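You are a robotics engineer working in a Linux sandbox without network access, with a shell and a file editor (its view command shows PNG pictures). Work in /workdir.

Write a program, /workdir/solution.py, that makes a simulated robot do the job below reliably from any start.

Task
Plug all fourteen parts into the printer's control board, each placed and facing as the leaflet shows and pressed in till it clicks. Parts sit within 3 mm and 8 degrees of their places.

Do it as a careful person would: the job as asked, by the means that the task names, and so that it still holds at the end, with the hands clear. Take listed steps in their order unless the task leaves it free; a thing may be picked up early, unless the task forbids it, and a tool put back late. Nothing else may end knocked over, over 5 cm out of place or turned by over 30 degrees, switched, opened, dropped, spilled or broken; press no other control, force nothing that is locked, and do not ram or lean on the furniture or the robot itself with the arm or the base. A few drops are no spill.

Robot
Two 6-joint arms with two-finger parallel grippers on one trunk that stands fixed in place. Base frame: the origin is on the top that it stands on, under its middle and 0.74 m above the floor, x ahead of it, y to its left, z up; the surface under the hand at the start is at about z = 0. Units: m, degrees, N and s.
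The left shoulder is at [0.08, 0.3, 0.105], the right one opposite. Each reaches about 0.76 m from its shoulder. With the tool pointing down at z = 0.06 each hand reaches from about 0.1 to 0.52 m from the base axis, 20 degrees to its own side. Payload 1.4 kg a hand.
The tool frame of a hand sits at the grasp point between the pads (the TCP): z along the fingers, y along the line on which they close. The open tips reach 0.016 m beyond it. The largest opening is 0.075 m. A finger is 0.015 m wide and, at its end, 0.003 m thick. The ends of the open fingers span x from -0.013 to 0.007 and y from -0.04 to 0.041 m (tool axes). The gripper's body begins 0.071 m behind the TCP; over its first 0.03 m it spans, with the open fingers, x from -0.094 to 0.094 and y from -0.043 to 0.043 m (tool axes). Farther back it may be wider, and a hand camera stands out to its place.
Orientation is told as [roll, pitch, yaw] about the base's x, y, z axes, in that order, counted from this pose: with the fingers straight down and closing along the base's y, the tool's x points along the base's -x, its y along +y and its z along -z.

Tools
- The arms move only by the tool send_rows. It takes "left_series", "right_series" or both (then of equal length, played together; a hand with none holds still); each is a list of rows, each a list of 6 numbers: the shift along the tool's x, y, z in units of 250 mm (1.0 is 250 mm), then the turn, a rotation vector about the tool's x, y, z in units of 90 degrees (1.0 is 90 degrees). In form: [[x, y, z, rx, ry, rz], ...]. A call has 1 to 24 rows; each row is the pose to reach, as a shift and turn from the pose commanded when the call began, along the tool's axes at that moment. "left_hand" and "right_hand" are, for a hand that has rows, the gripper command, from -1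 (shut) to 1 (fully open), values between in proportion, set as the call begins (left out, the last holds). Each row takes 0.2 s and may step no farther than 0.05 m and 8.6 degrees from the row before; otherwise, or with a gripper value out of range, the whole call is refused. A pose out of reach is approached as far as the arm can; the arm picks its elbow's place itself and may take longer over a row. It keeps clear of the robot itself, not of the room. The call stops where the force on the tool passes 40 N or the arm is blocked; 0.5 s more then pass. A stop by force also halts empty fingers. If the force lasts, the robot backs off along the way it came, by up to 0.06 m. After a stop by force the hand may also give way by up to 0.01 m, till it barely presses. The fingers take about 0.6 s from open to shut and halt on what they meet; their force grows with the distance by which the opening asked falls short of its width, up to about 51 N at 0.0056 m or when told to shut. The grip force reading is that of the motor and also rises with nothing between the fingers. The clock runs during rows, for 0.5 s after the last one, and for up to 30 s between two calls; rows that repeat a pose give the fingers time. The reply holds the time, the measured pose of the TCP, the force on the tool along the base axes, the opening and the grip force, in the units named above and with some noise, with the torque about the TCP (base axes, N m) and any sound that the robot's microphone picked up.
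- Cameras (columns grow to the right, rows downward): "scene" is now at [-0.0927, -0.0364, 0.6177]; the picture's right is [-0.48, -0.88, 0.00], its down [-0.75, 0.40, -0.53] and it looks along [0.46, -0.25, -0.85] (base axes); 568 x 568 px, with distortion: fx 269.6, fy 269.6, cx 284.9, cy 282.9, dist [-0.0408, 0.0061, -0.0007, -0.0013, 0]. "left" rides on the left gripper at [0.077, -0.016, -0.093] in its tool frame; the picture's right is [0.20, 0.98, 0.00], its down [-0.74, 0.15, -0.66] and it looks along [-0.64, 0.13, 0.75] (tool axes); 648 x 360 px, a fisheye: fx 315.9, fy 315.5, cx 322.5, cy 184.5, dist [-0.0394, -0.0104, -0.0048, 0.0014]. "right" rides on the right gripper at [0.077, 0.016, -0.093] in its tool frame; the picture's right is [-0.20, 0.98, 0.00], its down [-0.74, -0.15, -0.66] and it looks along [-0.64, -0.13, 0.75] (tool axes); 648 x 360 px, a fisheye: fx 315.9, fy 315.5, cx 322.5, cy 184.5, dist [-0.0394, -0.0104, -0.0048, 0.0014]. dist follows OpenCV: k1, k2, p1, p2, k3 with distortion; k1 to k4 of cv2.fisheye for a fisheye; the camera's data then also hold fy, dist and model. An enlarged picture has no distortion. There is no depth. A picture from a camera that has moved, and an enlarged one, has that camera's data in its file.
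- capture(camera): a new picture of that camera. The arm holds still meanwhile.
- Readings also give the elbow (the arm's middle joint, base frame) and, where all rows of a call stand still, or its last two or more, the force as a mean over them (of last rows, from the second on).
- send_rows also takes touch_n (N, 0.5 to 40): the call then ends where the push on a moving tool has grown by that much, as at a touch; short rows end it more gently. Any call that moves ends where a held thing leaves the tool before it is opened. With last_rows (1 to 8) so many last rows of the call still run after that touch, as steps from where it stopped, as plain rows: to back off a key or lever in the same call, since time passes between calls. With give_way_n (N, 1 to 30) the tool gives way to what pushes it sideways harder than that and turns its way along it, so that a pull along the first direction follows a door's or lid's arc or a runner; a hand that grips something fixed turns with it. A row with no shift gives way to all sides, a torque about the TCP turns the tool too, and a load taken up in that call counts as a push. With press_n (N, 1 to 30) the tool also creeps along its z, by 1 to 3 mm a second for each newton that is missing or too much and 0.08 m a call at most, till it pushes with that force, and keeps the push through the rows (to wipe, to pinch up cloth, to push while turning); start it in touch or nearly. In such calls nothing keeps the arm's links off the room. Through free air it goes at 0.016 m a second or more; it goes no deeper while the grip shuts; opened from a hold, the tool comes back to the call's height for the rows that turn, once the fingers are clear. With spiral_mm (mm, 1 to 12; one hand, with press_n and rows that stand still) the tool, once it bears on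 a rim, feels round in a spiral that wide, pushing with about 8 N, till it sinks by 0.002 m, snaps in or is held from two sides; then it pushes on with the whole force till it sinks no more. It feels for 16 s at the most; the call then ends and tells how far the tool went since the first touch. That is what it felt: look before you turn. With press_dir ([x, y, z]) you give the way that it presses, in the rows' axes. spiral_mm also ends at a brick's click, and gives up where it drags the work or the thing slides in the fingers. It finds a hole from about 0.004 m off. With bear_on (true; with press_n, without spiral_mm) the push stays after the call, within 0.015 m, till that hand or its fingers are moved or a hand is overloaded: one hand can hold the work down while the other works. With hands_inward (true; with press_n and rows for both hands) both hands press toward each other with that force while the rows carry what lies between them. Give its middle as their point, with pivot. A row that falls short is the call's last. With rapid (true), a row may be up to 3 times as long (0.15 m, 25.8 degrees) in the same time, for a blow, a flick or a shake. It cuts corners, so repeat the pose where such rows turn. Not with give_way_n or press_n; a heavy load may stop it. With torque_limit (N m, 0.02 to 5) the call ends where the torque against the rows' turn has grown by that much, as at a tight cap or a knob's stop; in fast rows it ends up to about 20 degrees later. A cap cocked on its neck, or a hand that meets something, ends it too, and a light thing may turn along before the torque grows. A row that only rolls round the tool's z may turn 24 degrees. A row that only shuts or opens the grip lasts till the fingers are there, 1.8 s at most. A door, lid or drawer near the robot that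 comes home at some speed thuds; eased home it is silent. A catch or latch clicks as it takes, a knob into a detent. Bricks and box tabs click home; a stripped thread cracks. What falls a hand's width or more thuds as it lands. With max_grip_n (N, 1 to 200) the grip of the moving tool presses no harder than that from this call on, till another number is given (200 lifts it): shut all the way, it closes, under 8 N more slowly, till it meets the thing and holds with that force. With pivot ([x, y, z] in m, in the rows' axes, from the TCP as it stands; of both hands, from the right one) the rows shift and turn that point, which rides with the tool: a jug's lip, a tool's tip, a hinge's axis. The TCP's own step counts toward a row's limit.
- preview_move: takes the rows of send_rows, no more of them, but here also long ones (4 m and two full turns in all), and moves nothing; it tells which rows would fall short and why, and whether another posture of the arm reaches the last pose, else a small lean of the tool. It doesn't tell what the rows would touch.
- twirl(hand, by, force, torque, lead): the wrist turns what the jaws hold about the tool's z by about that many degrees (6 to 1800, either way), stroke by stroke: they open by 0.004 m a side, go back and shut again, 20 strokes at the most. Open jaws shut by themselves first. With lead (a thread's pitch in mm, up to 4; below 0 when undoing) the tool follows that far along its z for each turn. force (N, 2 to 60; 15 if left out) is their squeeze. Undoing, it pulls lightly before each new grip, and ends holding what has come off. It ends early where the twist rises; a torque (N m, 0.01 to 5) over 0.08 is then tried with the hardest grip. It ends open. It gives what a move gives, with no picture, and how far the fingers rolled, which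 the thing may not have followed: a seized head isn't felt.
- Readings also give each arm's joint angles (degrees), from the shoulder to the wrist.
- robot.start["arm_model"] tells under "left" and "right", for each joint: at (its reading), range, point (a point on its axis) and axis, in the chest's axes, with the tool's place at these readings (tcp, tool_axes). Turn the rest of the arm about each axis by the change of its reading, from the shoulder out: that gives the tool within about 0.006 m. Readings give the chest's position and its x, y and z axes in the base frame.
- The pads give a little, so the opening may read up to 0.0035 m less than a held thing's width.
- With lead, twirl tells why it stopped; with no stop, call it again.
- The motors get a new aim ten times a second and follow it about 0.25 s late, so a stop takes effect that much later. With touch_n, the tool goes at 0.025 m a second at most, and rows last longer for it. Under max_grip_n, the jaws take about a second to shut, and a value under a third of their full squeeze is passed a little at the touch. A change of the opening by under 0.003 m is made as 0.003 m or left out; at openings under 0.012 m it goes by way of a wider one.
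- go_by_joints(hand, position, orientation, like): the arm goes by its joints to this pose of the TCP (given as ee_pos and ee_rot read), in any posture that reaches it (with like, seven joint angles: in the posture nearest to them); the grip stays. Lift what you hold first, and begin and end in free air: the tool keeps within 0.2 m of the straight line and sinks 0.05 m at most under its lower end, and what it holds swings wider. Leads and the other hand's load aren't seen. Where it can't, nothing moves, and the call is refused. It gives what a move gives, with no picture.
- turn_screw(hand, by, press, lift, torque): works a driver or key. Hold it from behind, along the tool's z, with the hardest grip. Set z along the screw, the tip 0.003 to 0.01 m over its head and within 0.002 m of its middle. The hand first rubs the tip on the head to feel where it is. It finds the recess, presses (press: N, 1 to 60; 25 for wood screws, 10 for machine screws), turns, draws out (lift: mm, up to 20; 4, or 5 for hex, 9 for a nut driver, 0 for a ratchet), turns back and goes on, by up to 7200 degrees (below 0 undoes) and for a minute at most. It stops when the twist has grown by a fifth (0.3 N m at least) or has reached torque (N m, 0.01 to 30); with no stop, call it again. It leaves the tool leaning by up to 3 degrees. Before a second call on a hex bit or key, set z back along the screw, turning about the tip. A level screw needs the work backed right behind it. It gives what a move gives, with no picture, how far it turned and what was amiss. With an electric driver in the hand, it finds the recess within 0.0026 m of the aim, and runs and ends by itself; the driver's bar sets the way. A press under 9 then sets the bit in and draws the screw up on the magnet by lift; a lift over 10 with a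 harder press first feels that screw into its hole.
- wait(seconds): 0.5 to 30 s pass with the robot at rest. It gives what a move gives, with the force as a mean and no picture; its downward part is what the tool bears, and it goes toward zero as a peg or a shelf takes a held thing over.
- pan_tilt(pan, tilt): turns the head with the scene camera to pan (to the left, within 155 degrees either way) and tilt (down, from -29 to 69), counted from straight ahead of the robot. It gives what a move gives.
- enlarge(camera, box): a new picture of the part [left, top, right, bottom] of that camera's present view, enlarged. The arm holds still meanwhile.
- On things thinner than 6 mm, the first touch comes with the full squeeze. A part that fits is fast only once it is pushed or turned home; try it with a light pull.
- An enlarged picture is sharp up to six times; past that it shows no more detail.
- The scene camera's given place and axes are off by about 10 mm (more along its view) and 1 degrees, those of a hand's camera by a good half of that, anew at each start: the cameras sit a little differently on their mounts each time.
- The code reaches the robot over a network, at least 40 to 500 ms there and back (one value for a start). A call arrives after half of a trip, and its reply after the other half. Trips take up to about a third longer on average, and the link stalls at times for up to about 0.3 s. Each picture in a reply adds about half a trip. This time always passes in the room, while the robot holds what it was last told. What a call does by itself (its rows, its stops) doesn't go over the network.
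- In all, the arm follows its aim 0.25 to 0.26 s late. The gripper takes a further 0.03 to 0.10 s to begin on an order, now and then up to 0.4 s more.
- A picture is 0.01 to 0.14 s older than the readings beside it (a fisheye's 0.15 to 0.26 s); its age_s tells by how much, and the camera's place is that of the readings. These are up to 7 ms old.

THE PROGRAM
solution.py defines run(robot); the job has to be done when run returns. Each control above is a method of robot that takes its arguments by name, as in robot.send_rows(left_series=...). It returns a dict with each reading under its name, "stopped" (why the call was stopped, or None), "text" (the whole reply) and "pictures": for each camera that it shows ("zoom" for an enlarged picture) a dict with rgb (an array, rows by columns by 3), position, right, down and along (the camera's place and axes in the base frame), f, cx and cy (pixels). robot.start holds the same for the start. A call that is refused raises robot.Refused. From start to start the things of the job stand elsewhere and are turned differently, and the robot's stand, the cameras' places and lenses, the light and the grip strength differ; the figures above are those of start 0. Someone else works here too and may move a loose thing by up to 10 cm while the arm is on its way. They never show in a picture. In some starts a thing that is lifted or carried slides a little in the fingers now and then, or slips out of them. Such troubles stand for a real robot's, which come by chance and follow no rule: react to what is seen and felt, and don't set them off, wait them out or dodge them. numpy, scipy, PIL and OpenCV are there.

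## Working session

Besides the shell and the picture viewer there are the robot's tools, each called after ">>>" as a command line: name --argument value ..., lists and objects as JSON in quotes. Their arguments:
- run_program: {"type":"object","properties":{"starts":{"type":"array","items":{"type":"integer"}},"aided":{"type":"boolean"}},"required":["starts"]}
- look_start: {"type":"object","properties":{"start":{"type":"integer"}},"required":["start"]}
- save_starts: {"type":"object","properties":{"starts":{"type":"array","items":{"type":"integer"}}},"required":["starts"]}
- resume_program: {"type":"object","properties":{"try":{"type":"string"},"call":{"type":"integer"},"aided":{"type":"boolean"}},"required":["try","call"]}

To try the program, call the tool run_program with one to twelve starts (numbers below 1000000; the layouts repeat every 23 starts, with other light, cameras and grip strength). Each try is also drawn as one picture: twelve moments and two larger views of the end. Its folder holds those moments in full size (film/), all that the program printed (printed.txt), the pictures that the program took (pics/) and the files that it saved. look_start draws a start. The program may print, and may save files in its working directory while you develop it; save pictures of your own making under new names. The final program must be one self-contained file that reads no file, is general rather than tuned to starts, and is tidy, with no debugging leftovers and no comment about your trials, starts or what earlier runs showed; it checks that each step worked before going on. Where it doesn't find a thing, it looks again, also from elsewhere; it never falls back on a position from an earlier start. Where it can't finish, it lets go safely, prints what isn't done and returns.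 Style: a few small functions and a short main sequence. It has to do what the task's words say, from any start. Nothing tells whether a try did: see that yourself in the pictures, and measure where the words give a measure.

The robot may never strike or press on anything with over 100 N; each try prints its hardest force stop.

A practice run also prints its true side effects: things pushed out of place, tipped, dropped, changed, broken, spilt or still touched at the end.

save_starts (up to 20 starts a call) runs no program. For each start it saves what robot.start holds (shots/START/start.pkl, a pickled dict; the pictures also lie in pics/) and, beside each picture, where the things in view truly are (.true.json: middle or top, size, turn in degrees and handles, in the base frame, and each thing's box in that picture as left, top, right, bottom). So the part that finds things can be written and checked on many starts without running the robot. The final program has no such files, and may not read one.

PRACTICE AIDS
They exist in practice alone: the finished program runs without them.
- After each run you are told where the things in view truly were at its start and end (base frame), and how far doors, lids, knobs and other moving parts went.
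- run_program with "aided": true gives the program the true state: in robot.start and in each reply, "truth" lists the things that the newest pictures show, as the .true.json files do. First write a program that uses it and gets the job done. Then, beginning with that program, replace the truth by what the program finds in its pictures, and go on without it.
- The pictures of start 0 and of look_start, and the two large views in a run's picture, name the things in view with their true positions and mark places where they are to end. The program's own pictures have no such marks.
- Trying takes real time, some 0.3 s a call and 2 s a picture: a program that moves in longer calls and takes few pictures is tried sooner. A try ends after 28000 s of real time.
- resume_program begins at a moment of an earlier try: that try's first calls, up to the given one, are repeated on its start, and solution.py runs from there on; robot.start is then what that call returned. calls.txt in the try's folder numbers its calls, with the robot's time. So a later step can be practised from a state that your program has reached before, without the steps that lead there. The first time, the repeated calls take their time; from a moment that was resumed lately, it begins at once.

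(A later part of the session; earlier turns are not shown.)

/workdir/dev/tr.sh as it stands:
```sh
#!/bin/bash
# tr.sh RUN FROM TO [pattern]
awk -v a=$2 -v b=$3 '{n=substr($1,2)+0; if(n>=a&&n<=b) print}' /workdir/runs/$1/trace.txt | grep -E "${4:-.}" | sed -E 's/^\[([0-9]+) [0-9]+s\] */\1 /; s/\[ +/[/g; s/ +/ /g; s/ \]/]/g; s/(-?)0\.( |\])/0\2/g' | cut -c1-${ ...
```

```bash
cd /workdir
grep -h "text:.*stopped" runs/037_*/trace.txt | cut -c1-220; W=150 dev/tr.sh 037_start32 195 212; W=140 dev/tr.sh 037_start61 50 660 "calib|touched|plan|HITCH|=====|look|shove" | cut -c1-128
```

```text
[210 380s]    text: ['stopped in row 1 (right hand): the force on the tool passed its limit at 72 N (the readings are from after the stop); the commanded pose is now the measured one']
[516 1097s]    text: ['stopped in row 1 (right hand): the force on the tool passed its limit at 40 N (the readings are from after the stop); the commanded pose is now the measured one']
[412 781s]    text: ['stopped in row 1 (right hand): the force on the tool passed its limit at 40 N (the readings are from after the stop); the commanded pose is now the measured one']
[1279 2440s]    text: ['stopped in row 7 (right hand): the held thing left the tool; the commanded pose is now the measured one']
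[564 1261s]    text: ['stopped in row 5 (right hand): the held thing left the tool; the commanded pose is now the measured one']
200 look stepper driver odds 964 per 2.2 at [-65.7 -218.1 20] moved [-1.4 1.5 -0.5] up [0.0, -0.0, 1.0] turned 5 rested [0.1 0 -0.2] lead 1311 in 2
201 fingers 38 -> 37.4 miss [0 -0.3 -4.] shift [1.3 -0.9 0.5] F [-0.9, -2.8, -1.0]
203 plan 1s right PLUG x lean 0 0 pad [0 -3. 17.] width 14.8 open 28.8 to [42.9 46.2 23.5] q [-63. 17. 15. 58. -2. -4.]
210 text: ['stopped in row 1 (right hand): the force on the tool passed its limit at 72 N (the readings are from after the stop); the commanded pose i
210 HITCH stopped in row 1 (right hand): the force on the tool passed its limit at 72 N (the readings are from after the stop); the commanded pose is 
57 touched [array([-2.1, -0.1])] rms [0.24, 0.29, 0.38, 0.08, 0.23, 0.08] mount [-13.6 -8.2 9.1 -0.4 0.1 0]
57 ===== stepper driver 1
65 HITCH the part isn't there
65 look stepper driver odds -1081 per -3.4 at [89.1 62.9 13.6] moved [-18.5 1.8 -1.8] up [0.61, -0.79, 0.02] turned 132 rested [
82 look stepper driver odds 800 per 1.7 at [113.3 -9.9 15.5] moved [0.4 -0.4 -0.3] up [1.0, 0.0, -0.0] turned 4 rested [0.3 -0.6
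91 plan 3s right LAY y lean 0 0 pad [-2. 0 9.] width 20.4 open 34.4 to [-54.6 -214. 15.4] q [-9. 21. 12. 55. -1. -12.]
114 look stepper driver odds 973 per 2.1 at [-64.2 -218.8 15.5] moved [0.8 1.2 0] up [1.0, -0.0, -0.0] turned 1 rested [0.1 -0.9
120 plan 1s right UP y lean 40 45 pad [0.4 0 8.4] width 20.4 open 34.4 to [-65.2 -219.9 8.6] q [-90 30 16. 64. 32. 57.]
144 look stepper driver odds 887 per 2.0 at [-66.6 -220.8 20] moved [-2.3 -0.4 -0.5] up [-0.0, -0.0, 1.0] turned 5 rested [-0.2 
147 plan 1s right PLUG x lean 0 0 pad [0 -3. 17.] width 14.8 open 28.8 to [43. 75.7 23.5] q [-71. 14. 18. 56. -2. 51.]
158 HITCH the part has slid in the fingers
182 look stepper driver odds 811 per 1.7 at [-49.6 286.8 15.5] moved [0.2 -1.4 0.1] up [1.0, 0.0, 0.0] turned 2 rested [-0.7 -0.
191 plan 2s right LAY y lean 0 0 pad [-2. 0 9.] width 20.4 open 34.4 to [-39. 269.6 15.4] q [60 14. 21. 53. 0 -4.]
214 look stepper driver odds 947 per 2.1 at [-43.4 279.6 15.4] moved [1.6 -0.4 0] up [1.0, 0.0, -0.0] turned 2 rested [0.1 0.4 -
220 plan 1s right UP y lean 35 45 pad [0.1 0 8.4] width 20.4 open 34.4 to [-65.3 -279.6 9.2] q [76. 35. 6. 75. -23. -36.]
245 look stepper driver odds 872 per 1.9 at [-63.2 -279.9 20] moved [1.1 1.5 -1.] up [0.0, -0.0, 1.0] turned 10 rested [1.2 -1.2
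248 plan 1s right PLUG x lean 0 0 pad [0 -3. 17.] width 14.8 open 28.8 to [43. 75.7 23.5] q [-75. 22. 8. 59. -2. 77.]
277 ===== stepper driver 2
287 look stepper driver odds 920 per 1.9 at [150.6 120.3 15.5] moved [-1.4 0.5 0.4] up [1.0, 0.0, 0.0] turned 2 rested [0.5 0.4 
296 plan 2s right LAY y lean 5 5 pad [-1.5 0 6.1] width 20.4 open 34.4 to [-39. 269.6 15.4] q [12. 24. 7. 52. 0 -8.]
319 look stepper driver odds 926 per 2.1 at [-43.8 277.8 15.5] moved [1.2 -2.2 0] up [1.0, 0.0, 0.0] turned 1 rested [0.2 0.4 -1
325 plan 1s right UP y lean 40 45 pad [0.4 0 8.4] width 20.4 open 34.4 to [-65.2 -219.9 8.6] q [78. 38. 4. 78. -26. -34.]
338 HITCH the part doesn't come down
364 HITCH the part isn't there
364 look stepper driver odds -97 per -0.2 at [37.3 342.5 10] moved [-1.4 4.7 -8.] up [0.4, 0.6, -0.7] turned 69 rested [0 0 0]
382 HITCH the part isn't there
382 look stepper driver odds -53 per -0.2 at [39.4 341. 7.2] moved [0.7 3.2 -10.8] up [-0.66, 0.67, 0.33] turned 89 rested [0 0 
391 look stepper driver odds 993 per 2.1 at [98.6 290.7 21.6] moved [-3.6 0.1 3.6] up [0.94, 0.21, 0.26] turned 4 rested [0 0 0]
397 plan 1s right UP y lean 36 35 pad [-1.3 0 10.5] width 20.4 open 34.4 to [-24.7 220 8.6] q [36. 6. 36. 10 4. 16.]
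421 look stepper driver odds 849 per 2.1 at [-24.3 220.3 20] moved [1.5 0.1 -0.5] up [-0.0, -0.0, 1.0] turned 5 rested [-0.3 0.2
424 plan 1s right PLUG x lean 0 0 pad [0 -3. 17.] width 14.8 open 28.8 to [43. 45.6 23.5] q [50 5. 29. 54. 0 -24.]
449 ===== stepper driver 3
458 look stepper driver odds 1005 per 2.2 at [149.6 -149.4 15.5] moved [1.5 2.9 -0.2] up [1.0, 0.0, 0.0] turned 2 rested [0.4 0.
467 plan 2s right LAY y lean 0 0 pad [-2. 0 12.] width 20.4 open 41.3 to [-56.5 -228.5 15.4] q [-27. 39. -16. 65. -2. -25.]
479 HITCH the part doesn't come down
503 HITCH the part isn't there
503 look stepper driver odds -188 per -0.7 at [41.4 334.9 15.7] moved [2.9 -3.2 -1.] up [-0.59, 0.75, 0.3] turned 73 rested [0 0
521 HITCH the part isn't there
521 look stepper driver odds -193 per -0.6 at [42.2 336.7 14.5] moved [3.7 -1.4 -2.3] up [-0.7, 0.72, 0.04] turned 68 rested [0 
529 look stepper driver odds 848 per 1.9 at [-43.3 278.1 15.5] moved [0.5 0.3 0] up [1.0, 0.0, 0.0] turned 3 rested [-0.5 0.1 -1
535 plan 1s right UP y lean 35 45 pad [0.1 0 8.4] width 20.4 open 34.4 to [-65.5 -219.8 9.2] q [76. 35. 5. 76. -22. -34.]
559 look stepper driver odds 877 per 2.0 at [-60.7 -222.7 20] moved [2.9 -1.9 -1.] up [-0.0, -0.0, 1.0] turned 10 rested [-0.2 -
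562 plan 1s right PLUG x lean 0 0 pad [0 -3. 17.] width 14.8 open 28.8 to [43. 15.7 23.5] q [-70 15. 17. 56. -2. 51.]
590 ===== stepper driver 4
599 look stepper driver odds 964 per 2.2 at [146.8 -153.2 15.5] moved [-2.8 -3.8 0] up [1.0, -0.0, 0.0] turned 2 rested [-0.1 -0
600 plan NONE
601 HITCH the fingers can't get at the part
617 HITCH the part isn't there
617 look stepper driver odds 163 per 0.4 at [43.6 339.5 9.3] moved [10.1 -0.5 -6.7] up [-0.24, 0.84, -0.48] turned 84 rested [0 
634 HITCH the part isn't there
634 look stepper driver odds 192 per 0.5 at [42.4 339. 10.4] moved [8.9 -1. -5.6] up [-0.21, 0.88, -0.42] turned 86 rested [0 0 
644 look stepper driver odds 823 per 1.8 at [147.2 -154. 15.5] moved [0.4 -0.8 0] up [1.0, -0.0, 0.0] turned 0 rested [0 0 0] le
645 plan NONE
646 HITCH the fingers can't get at the part
```

```bash
cd /workdir; wc -l src/*.py; ls runs | tail -20; cat src/g_job.py src/h_main.py
```

```text
  323 src/a_geometry.py
  257 src/b_vision.py
   66 src/c_room.py
  284 src/d_arm.py
  235 src/e_plan.py
  244 src/f_look.py
  166 src/g_job.py
   88 src/h_main.py
 1663 total
032_start17
032_start18
032_start19
032_start3
032_start6
034_start6
035_start6
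036_start1
037_start25
037_start27
037_start28
037_start30
037_start32
037_start33
037_start34
037_start41
037_start42
037_start46
037_start52
037_start61


# ---------------------------------------------------------------- handling

# The sideways forces with which a part feels for its socket, and the downward ones that press it home, in N.
SWAYS, PRESSES = (2.5, 3.5, 4.5), (8, 13, 18, 23, 28, 32)


def let_go(job, width):
    """Open as wide as there is room for, and draw the hand up."""
    arm, room = job.arm, job.room()
    arm.load = np.zeros((1, 3))
    wide = room.clearance(arm.tool(), width + 14, 2) > min(room.clearance(arm.tool(), width + 6, 2), 1) - 0.5
    arm.fingers_to(max(width + (14 if wide else 6), 13))
    arm.glide(lifted(arm.tool(), HOVER), 8)


def take(job, kind, move):
    """Grip the part, lift it and return the hold as it came out. For a low grip the tips go down till they touch."""
    arm, room = job.arm, job.room()
    low = room.clearance(move.tool, move.opening, 0) < 2
    arm.travel(job.room((kind, move.tool @ inv(move.hold))), arm.solve(lifted(move.tool, HOVER)), move.opening, SHAKE)
    arm.reach(lifted(move.tool, -1.5 * low))
    if norm(arm.miss(move.tool)) < 6:
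        arm.fingers_to(0)
    if not -4 < arm.opening - move.width < 2.5:
        let_go(job, move.opening - 6)
        raise Hitch("the fingers didn't get the part")
    hold = move.hold @ nudge(offset(inv(move.tool) @ arm.tool(), PAD) * [1, 0, 1, 0, 1, 0], PAD)
    arm.load = place(inv(hold), kind.points[::8])
    arm.glide(lifted(move.tool, HOVER), 8)
    return hold


def put(job, tool, width):
    """Set the held part down."""
    job.arm.travel(job.room(), job.arm.solve(lifted(tool, HOVER)), None, SHAKE)
    job.arm.reach(lifted(tool, -2))
    if norm(job.arm.miss(tool)) > 10:
        raise Hitch("the part doesn't come down")
    let_go(job, width)


def in_hand(picture, tool, kind, hold):
    """The pose of the held part. One that has slid or turned far between the pads has to be gripped anew."""
    closing = abs(hold[:3, 1])
    slides = [tool @ nudge(np.array([4 * k, 0, 3 * k, 0, tilt * DEGREE, 0]), PAD) @ inv(hold)
              for k, tilt in product((0, -1, 1, -2, 2), (0, -12, 12))]
    fits = [fit([picture], kind, T, (3, 2, 1, 0.6, 0.4), np.r_[1.5 - 0.7 * closing, 2 + 2 * closing]) for T in slides]
    odds, areas = np.transpose([rate([picture], kind, T) for T, _, _ in fits])
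    scores = odds / (areas[0] + 1) + [2 * match for _, _, match in fits]
    T = fits[scores.argmax() * (scores.max() > scores[0] + 0.5)][0]
    if norm(offset(inv(tool) @ T @ hold, PAD)[:3]) > 5.5 or angle(T @ hold, tool) > 12:
        raise Hitch("the part has slid in the fingers")
    flips = rate_flips(picture, kind, T)
    if flips.max() > max(flips[0], 0) + 150:
        raise Hitch("the part is held the wrong way round")
    return T


def aim(job, kind, move, seat):
    """From one picture of the held part over its seat on the case or the mat, the pose of the tool that seats it."""
    arm = job.arm
    shape, was, doubt = (CASE, job.case, SLIDING) if move.plugs else (GROUND, np.eye(4), (1, 0.3))
    picture = arm.picture(job.fixed() + job.loose, place(was @ seat, UP * 25), 55)
    T = in_hand(picture, arm.tool(), kind, move.hold)
    picture.things.append((kind, T))
    fits = [fit([picture], shape, was, (*wide, 3, 2, 1, 0.6), doubt) for wide in ((), (7, 5))]
    seen, _, match = max(fits, key=lambda result: result[2])
    if move.plugs:
        if match < 0.25:
            raise Hitch("the board isn't where it was")
        job.case = level(seen)
    return seen @ seat @ inv(T) @ arm.tool()


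def wiggle(arm, tool, point, sway):
    """Push a point on the tool down lightly, twisting to and fro about it while a sideways push circles round."""
    turns = np.radians(np.arange(45, 721, 45))
    size = sway * np.minimum(np.minimum(turns, turns[-1] - turns) / 2, 1)
    twists = [nudge(np.r_[np.zeros(5), a], place(tool, point)) @ tool for a in size * np.sin(1.5 * turns) / 100]
    forces = np.stack([size * np.cos(turns), size * np.sin(turns), np.full(len(turns), -4.5)], 1)
    arm.send(arm.solve(np.array(twists)) + arm.leaning(tool, point, forces))


def press(arm, tool, point):
    """Push straight down, ever more firmly, till a latch clicks or the tool slips off."""
    clicks, q = arm.clicks, arm.solve(tool)
    with suppress(Hitch):
        for force in PRESSES:
            *aside, height = arm.miss(tool)
            if arm.clicks > clicks or norm(aside) > 6 or height < -7:
                break
            arm.send(q + arm.leaning(tool, point, np.outer(np.subtract(force, (3, 1, 0, 0)), -UP)))
    arm.send(np.linspace(arm.aim, q, 4)[[1, 2, 3, 3]])


def work_in(arm, kind, move, tool):
    """Work the part into its holder, or into its socket and press it home. Says whether it is in."""
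    clicks, point = arm.clicks, inv(move.hold)[:3, 3]
    arm.dip(shift((kind.depth - 1) * UP) @ tool)
    with suppress(Hitch):
        arm.glide(tool, 3)
        for sway in SWAYS:
            if arm.miss(tool)[2] > kind.depth - 3.5:
                wiggle(arm, tool, point, sway)
    if move.plugs and norm(arm.miss(tool)[:2]) < 3 and arm.clicks <= clicks:
        press(arm, tool, point)
    else:
        arm.send([arm.solve(tool)] * 2)
    *aside, height = arm.miss(tool)
    return arm.clicks > clicks or norm(aside) < 3 and height < (2.5 if move.plugs else kind.depth - 2.2)


def insert(job, kind, move):
    """Put the held part into its socket or holder and let go. The retries go by the line of sight, the least sure."""
    arm, seat = job.arm, inv(job.case) @ move.goal if move.plugs else move.goal
    arm.travel(job.room(), arm.solve(lifted(move.goal @ move.hold, HOVER)))
    sight = unit(((arm.tool() @ arm.lens())[:3, 3] - move.goal[:3, 3]) * (1 - UP))
    for aside in (0, 1.3, -1.3):
        tool = shift(aside * sight) @ aim(job, kind, move, seat)
        if work_in(arm, kind, move, tool):
            return let_go(job, move.width)
        arm.glide(lifted(tool, HOVER))
        arm.send(arm.aim + SHORT_SHAKE)
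        arm.aim = arm.q
    raise Hitch("the part doesn't go in")


def push_home(job, kind, seat):
    """Press a part that stands in its socket home with the shut fingertips."""
    arm, T = job.arm, job.case @ seat
    tools = np.array([T @ pose(spin(2, yaw) @ DOWN, UP * kind.size[2] + TIP) for yaw in range(0, 360, 90)])
    arm.fingers_to(0)
    tool = handiest(arm, tools)
    arm.travel(job.room((kind, T)), arm.solve(lifted(tool, HOVER)), None, SHAKE)
    arm.reach(tool)
    press(arm, tool, TIP)
    arm.glide(lifted(tool, HOVER), 8)


def shove(job, kind, T, tool, way):
    """Push a part along the table with the fingertips."""
    arm = job.arm
    arm.travel(job.room((kind, T)), arm.solve(lifted(tool, HOVER)), RAKE, SHAKE)
    arm.reach(tool)
    arm.glide(way @ tool, 4)
    arm.glide(lifted(shift(-6 * unit(way[:3, 3])) @ way @ tool, HOVER), 8)


def carry_out(job, kind, move):
    """Make a move. After a hitch, a part that is still held goes back to where it came from."""
    arm = job.arm
    try:
        move = move._replace(hold=take(job, kind, move))
        if move.goes_in:
            insert(job, kind, move)
        else:
            put(job, move.goal @ move.hold, move.width)
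    except Hitch:
        with suppress(Hitch):
            if arm.load.any() and arm.opening > 1.5:
                put(job, move.tool, move.width)
        if arm.load.any() or arm.opening < 10:
            let_go(job, move.width)
        raise


# ---------------------------------------------------------------- the job

def in_socket(kind, T, seat, mm=4, degrees=15):
    """Whether the part stands in this seat's socket, facing the right way."""
    *aside, height = place(T, kind.centre) - place(seat, kind.centre)
    return norm(aside) < mm and height < 1.5 * mm and angle(T @ kind.turns, seat).min() < degrees


def advance(job, kind, T, seat, tried):
    """Make the part's next move, or shove it where grips are wanting or keep failing. Returns its new pose."""
    arm, room = job.arm, job.room()
    arm.fingers_to(38)
    move = None if arm.is_cramped(T) else Planner(arm, room, kind, T, seat, tried).next_move()
    if move is None or repeats(move.tool, tried) > 1:
        arm.fingers_to(RAKE)
        for tool, way in shoves(arm, room, kind, T)[:300]:
            if arm.can_visit(tool, way @ tool):
                shove(job, kind, T, tool, way)
                return way @ T
    if move is None:
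        raise Hitch("the fingers can't get at the part")
    tried.append(move.tool)
    carry_out(job, kind, move)
    return move.goal


def any_one(job, kind, seat):
    """Where to go on after a hitch: with a part that lies at the socket, else with any of its kind."""
    poses = [T for other, T in job.loose if other is kind]
    return min(poses, key=lambda T: job.random.random() * (norm(T[:3, 3] - seat[:3, 3]) > 30), default=seat)


def work_on(job, kind, seat):
    """Move a part of this kind till it clicks in, or sits true in its socket and won't. Says whether it is in."""
    clicks, last, tried, pushed, shaken = job.arm.clicks, job.case @ seat, [], False, False
    for _ in range(16):
        try:
            if shaken:
                survey(job)
                last = any_one(job, kind, job.case @ seat)
            last, shaken = find(job, kind, last), False
            if last is None:
                return False
            if pushed and in_socket(kind, last, job.case @ seat, 1.8, 4):
                return True
            pushed = not pushed and in_socket(kind, last, job.case @ seat)
            if pushed:
                push_home(job, kind, seat)
            else:
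                last = advance(job, kind, last, job.case @ seat, tried)
        except Hitch:
            shaken = True
        if job.arm.clicks > clicks:
            return True
        job.loose.append((kind, last))
    return False


def install(job, kind, seat):
    """Plug in a part and look at it. Says whether its socket is filled."""
    if not work_on(job, kind, seat):
        return False
    if not shows(job, kind, job.case @ seat):
        print(f"A {kind.name} doesn't seem to sit as the leaflet shows.")
    job.seated.append((kind, seat))
    return True


def run(robot):
    job, left = Job(robot), STEPS
    try:
        calibrate(job)
        survey(job)
        touch_down(job)
        for _ in range(2):
            left = [(kind, seat) for kind, seat in left if not install(job, kind, seat)]
        for kind, seat in job.seated:
            if job.arm.clicks < len(job.seated):
                with suppress(Hitch):
                    push_home(job, kind, seat)
        park(job)
    except Hitch as hitch:
        print("Stopped:", hitch)
    print(f"{job.arm.clicks} of {len(STEPS)} parts clicked home.")
    if left:
        print("Not plugged in:", ", ".join(kind.name for kind, _ in left))
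```

```bash
cd /workdir; cat src/f_look.py
```

```text
# ---------------------------------------------------------------- looking

# How far the case may be from where it is thought to be: it can slide and turn, but stays on the mat.
SLIDING = (4, 4, 1, 0.3, 0.3, 2)


class Job:
    """The working arm and the idle one, and what is known of the case and the parts."""

    def __init__(self, robot):
        self.robot, self.loose, self.seated = robot, list(STOCK), []
        self.gains = white_balance(robot.start["pictures"]["scene"]["rgb"])
        self.case, self.world = np.eye(4), shift((-300, 0, 0))
        along_table = [shift((0, y, 0)) for y in range(-450, 451, 150)]
        self.world = inv(slide(self.head_picture(), BENCH, (30, 15, 5), along_table)) @ self.world
        self.origin = inv(self.world)[:3, 3] * (1 - UP)
        self.arm, self.idle = sorted((Arm(robot, side, self.origin) for side in ("left", "right")),
                                     key=lambda arm: norm(arm.foot[:3, 3]))
        self.random = np.random.default_rng(0)

    def fixed(self):
        """The mat, the case and the parts that are plugged in."""
        return [(GROUND, np.eye(4)), (CASE, self.case), *[(kind, self.case @ seat) for kind, seat in self.seated]]

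    def room(self, *more):
        return Room(self.origin, [*self.fixed(), *self.loose, *more])

    def unknown_room(self):
        """A room in which parts may lie anywhere."""
        return self.room((Shape([block("grey", 10, 0, 0, 55, 400, 800)]), np.eye(4)))

    def head_picture(self, box=None):
        reply = self.robot.enlarge(camera="scene", box=box) if box else self.robot.capture(camera="scene")
        picture = Picture(reply["pictures"]["zoom" if box else "scene"], self.gains)
        picture.camera, picture.things = self.world @ picture.told, self.fixed()
        return picture


def calibrate(job):
    """Look at the bench from very different postures to learn the arm's errors."""
    arm, room = job.arm, job.unknown_room()
    options = np.vstack([arm.views(room, target, 65)[0] for target in grid((-20, 40), (-60, 0, 60), [56])])
    options = options[((arm.tool(options) @ arm.lens())[:, 2, 2] < -0.7) & (options[:, 1] > -45 * DEGREE)]
    chosen = [options[norm(options - [options[:, 0].mean(), 0, 0, 1.4, 0, 0], axis=1).argmin()]]
    while len(chosen) < 11:
        chosen.append(options[norm((options[:, None] - chosen) * [1, 1, 1, 1, 2, 0.6], axis=2).min(1).argmax()])
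    while chosen:
        nearest = abs(np.array(chosen) - arm.q).max(1).argmin() if arm.sightings else 0
        with suppress(Hitch):
            arm.travel(room, chosen.pop(nearest), 75)
            picture = arm.picture([])
            T = slide(picture, BENCH, (12, 4) if len(arm.sightings) < 4 else ())
            T, information, match = fit([picture], BENCH, T, (12, 8, 5, 3, 2, 1, 1), (15, 4))
            if match > 0.3:
                arm.sight(inv(T) @ picture.camera, information)
    if len(arm.sightings) < 4:
        raise Hitch("the hand's camera doesn't find the board")
    arm.foot, arm.errors[:3] = arm.foot @ shift(arm.errors[:3]), 0
    job.origin = (arm.base - arm.foot)[:3, 3] * (1 - UP)


def touch_down(job):
    """Touch a free spot, to learn how far the fingertips are from the camera."""
    arm, room = job.arm, job.room()
    spots, costs = room.free_spots(arm.foot)
    for spot in spots[np.argsort(costs + norm(spots, axis=1) / 40)[:30:10]]:
        tools = np.array([pose(spin(2, yaw) @ DOWN, spot + TIP) for yaw in range(0, 360, 30)])
        with suppress(Hitch):
            tool = handiest(arm, tools, -10 * room.clearance(tools, 20, 8))
            arm.travel(room, arm.solve(lifted(tool, HOVER)), 20, SHAKE)
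            arm.reach(lifted(tool, -6))
            touch, miss = (arm.q, spot[2] - 0.2), arm.miss(tool)[2]
            arm.glide(lifted(tool, HOVER), 8)
            if abs(miss) < 4.5:
                arm.touches.append(touch)
                return arm.refit()


def park(job):
    """Take the arms out of the head's view and each other's way."""
    for arm, swing in ((job.idle, 20), (job.arm, 115)):
        goal = np.radians([np.sign(arm.base[1, 3]) * swing, 0, 8, 80, 0, 0])
        if abs(arm.q - goal).max() > 8 * DEGREE:
            with suppress(Hitch):
                arm.travel(job.room() if arm.touches else job.unknown_room(), goal, 75, SHAKE)


def gather(job, pictures, regions, kinds):
    """The parts that the pictures show, each let down along its line of sight till it rests on something."""
    wanted = Counter(kind for kind, _ in STEPS if kind in kinds) - Counter(kind for kind, _ in job.seated)
    seen = [(*result, kind, picture) for picture, points in zip(pictures, regions)
            for kind in wanted for result in spot(picture, kind, points)]
    bare, parts = Room(job.origin, job.fixed()), []
    for _, _, T, kind, picture in sorted(seen, key=lambda result: -result[0]):
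        odds, area = rate([picture], kind, T)
        poses = np.array([shift(unit(T[:3, 3] - picture.camera[:3, 3]) * far) @ T for far in range(-40, 30)])
        part = kind, poses[np.argmax([*(bare.above(poses, kind.points, -1)[:-1] < 0), True])]
        if wanted[kind] and odds > max(700 if kind is FAN else 80, area / 2) and not any(same(part, p) for p in parts):
            wanted[kind] -= 1
            parts.append(part)
            for other in pictures:
                other.things = [*other.things, (kind, T)]
    return parts


def apart(*parts):
    return norm(np.subtract(*[place(T, kind.centre) for kind, T in parts]))


def same(part, other, within=11):
    return part[0] is other[0] and apart(part, other) < within


def region(centre, half):
    xs, ys = (np.arange(c - h, c + h, 2) for c, h in zip(centre, half))
    return grid(xs[xs < 214], ys, [15]).reshape(-1, len(ys), 3)


def find_case(job, wide, tiles):
    """Correct the head's pictures by the mat, then find the case in them."""
    T = slide(wide, GROUND, (5,))
    job.world = inv(fit(tiles, GROUND, T, (14, 9, 6, 4, 2.5, 1.5), (15, 1.5))[0]) @ job.world
    for picture in (wide, *tiles):
        picture.camera = job.world @ picture.told
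    fits = [fit(tiles, CASE, T, (6, 4, 2.5, 1.5), SLIDING)
            for T in (job.case, slide(wide, CASE, (35, 15, 10, 10, 4), [job.case]))]
    job.case = level(max(fits, key=lambda result: result[2])[0])
    for picture in tiles:
        picture.things = job.fixed()


def survey(job):
    """Find the case and the loose parts from the head. A known part stays where it agrees, or may be hidden."""
    park(job)
    wide, centres = job.head_picture(), grid([0], (-270, 0, 270), [0])
    tiles = [job.head_picture(wide.box(centre, 270)) for centre in centres]
    find_case(job, wide, tiles)
    seen = gather(job, tiles, [region(centre, (230, 155)) for centre in centres], KINDS - {FAN})
    new = [part for part in seen if not any(same(part, old, 20) for old in job.loose)]
    job.loose.sort(key=lambda old: min([apart(old, part) for part in seen if part[0] is old[0]], default=0))
    known, job.loose = new + job.loose, []
    for part in known:
        if sum(kind is part[0] for kind, _ in job.loose + job.seated) < sum(kind is part[0] for kind, _ in STEPS):
            job.loose.append(part)


def sweep(job, kind, near):
    """Search with the hand's camera, which also sees behind things, and yield the poses of what it finds."""
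    arm, room = job.arm, job.unknown_room()
    for target in sorted(grid((-130, 0, 130), range(-350, 351, 140), [56]), key=lambda target: norm(target - near)):
        q, ways = arm.views(room, target, 65)
        with suppress(Hitch):
            if len(q):
                arm.travel(room, q[np.argmin(abs(q - arm.q).max(1) - 4 * ways[:, 2])], 75)
                picture = arm.picture([(STAND, shift(-job.origin)), *job.fixed()])
                yield from (T for _, T in gather(job, [picture], [region(target, (130, 130))], {kind}))


def close_picture(job, kind, T, earlier):
    """A close picture of the part, from a side from which the earlier ones don't show it."""
    arm, centre = job.arm, place(T, kind.centre)
    q, ways = arm.views(job.room(), centre, 60)
    had = np.reshape([unit(picture.camera[:3, 3] - centre) for picture in earlier], (-1, 3))
    shown = np.maximum(abs(ways @ T[:3, 1:3]), abs(had @ T[:3, 1:3]).max(0, initial=0))
    costs = (5 * abs(ways[:, 2] - 0.8) + 15 * np.maximum(ways @ had.T - 0.75, 0).sum(1)
             + 5 * np.maximum(0.55 - shown, 0).sum(1) * (len(kind.turns) == 1) * len(had)
             + 2 * np.maximum(-0.6 - q[:, 1], 0) + abs(q - arm.q) @ [1, 1, 1, 0.7, 0.7, 0.5])
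    for posture in q[np.argsort(costs + job.random.uniform(0, 0.4, len(q)))]:
        if arm.is_free(posture):
            arm.travel(job.room((kind, T)), posture, 75)
            return arm.picture(job.fixed(), centre, kind.radius + 16)
    raise Hitch("no view of the part")


def locate(pictures, kind, guess):
    """The part's pose in two close pictures."""
    first, second = (guesses(picture, kind, place(guess, kind.centre), 12, 4) for picture in pictures)
    centre = crossing(pictures, [place(poses[0], kind.centre) for poses in (first, second)])
    poses = [shift(centre - place(T, kind.centre)) @ T for T in (guess, *first, *second)]
    odds, area, T = best_poses(pictures, kind, poses)[0]
    if odds < 60 or odds / area + 3 * fit(pictures, kind, T, (0.4,))[2] < 1.25:
        raise Hitch("the part isn't there")
    return min(T @ kind.turns, key=lambda T: angle(T, guess))


def rested(room, kind, T, eye):
    """The pose squared up on what the part rests on, if it lies flat; it is moved along the line of sight."""
    centre = place(T, kind.centre)
    flat = nudge(np.r_[0, 0, 0, np.cross(T[:3, :3] @ np.rint(T[2, :3]), UP)], centre) @ T
    gap, ray = room.above(flat, kind.points, -1), centre - eye
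    return shift(-gap * ray / ray[2]) @ flat if abs(T[2, :3]).max() > 0.993 and abs(gap) < 3 else T


def look(job, kind, guess):
    """The part's pose, from close by. More pictures are taken while it is in doubt which way round it is."""
    pictures = [close_picture(job, kind, guess, [])]
    pictures.append(close_picture(job, kind, guess, pictures))
    T, eye = locate(pictures, kind, guess), np.mean([picture.camera[:3, 3] for picture in pictures], 0)
    odds = sum(rate_flips(picture, kind, T) for picture in pictures)
    while np.diff(np.sort(odds))[-1] < 70 and len(pictures) < 4:
        pictures.append(close_picture(job, kind, T, pictures))
        odds += rate_flips(pictures[-1], kind, T)
    return rested(Room(job.origin, job.fixed()), kind, T @ kind.flips[odds.argmax()], eye)


def candidates(job, kind, last):
    """Yield where a part of this kind may be: where one is known, where the head sees one, where the hand does."""
    def known():
        job.loose.sort(key=lambda part: (part[0] is not kind, apart(part, (kind, last))))
        while job.loose and job.loose[0][0] is kind:
            yield job.loose.pop(0)[1]

    for last in known():
        if not job.arm.is_cramped(last):
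            yield last
        job.loose.append((kind, last))
        break
    survey(job)
    yield from known()
    yield from sweep(job, kind, last[:3, 3])


def find(job, kind, last):
    """The pose of the loose part of this kind nearest to the last one, taken off the list; None if there is none."""
    for guess in candidates(job, kind, last):
        with suppress(Hitch):
            T = guess if job.arm.is_cramped(guess) else look(job, kind, guess)
            job.loose = [part for part in job.loose if not same(part, (kind, T))]
            return T
    return None


def shows(job, kind, T):
    """Whether a close picture, or a second from elsewhere, shows the part at this pose and facing its way."""
    pictures = []
    for _ in range(2):
        with suppress(Hitch):
            pictures.append(close_picture(job, kind, T, pictures))
            flips = rate_flips(pictures[-1], kind, T)
            if flips[0] > max(flips.max() - 150, 0):
                return True
    return False
```

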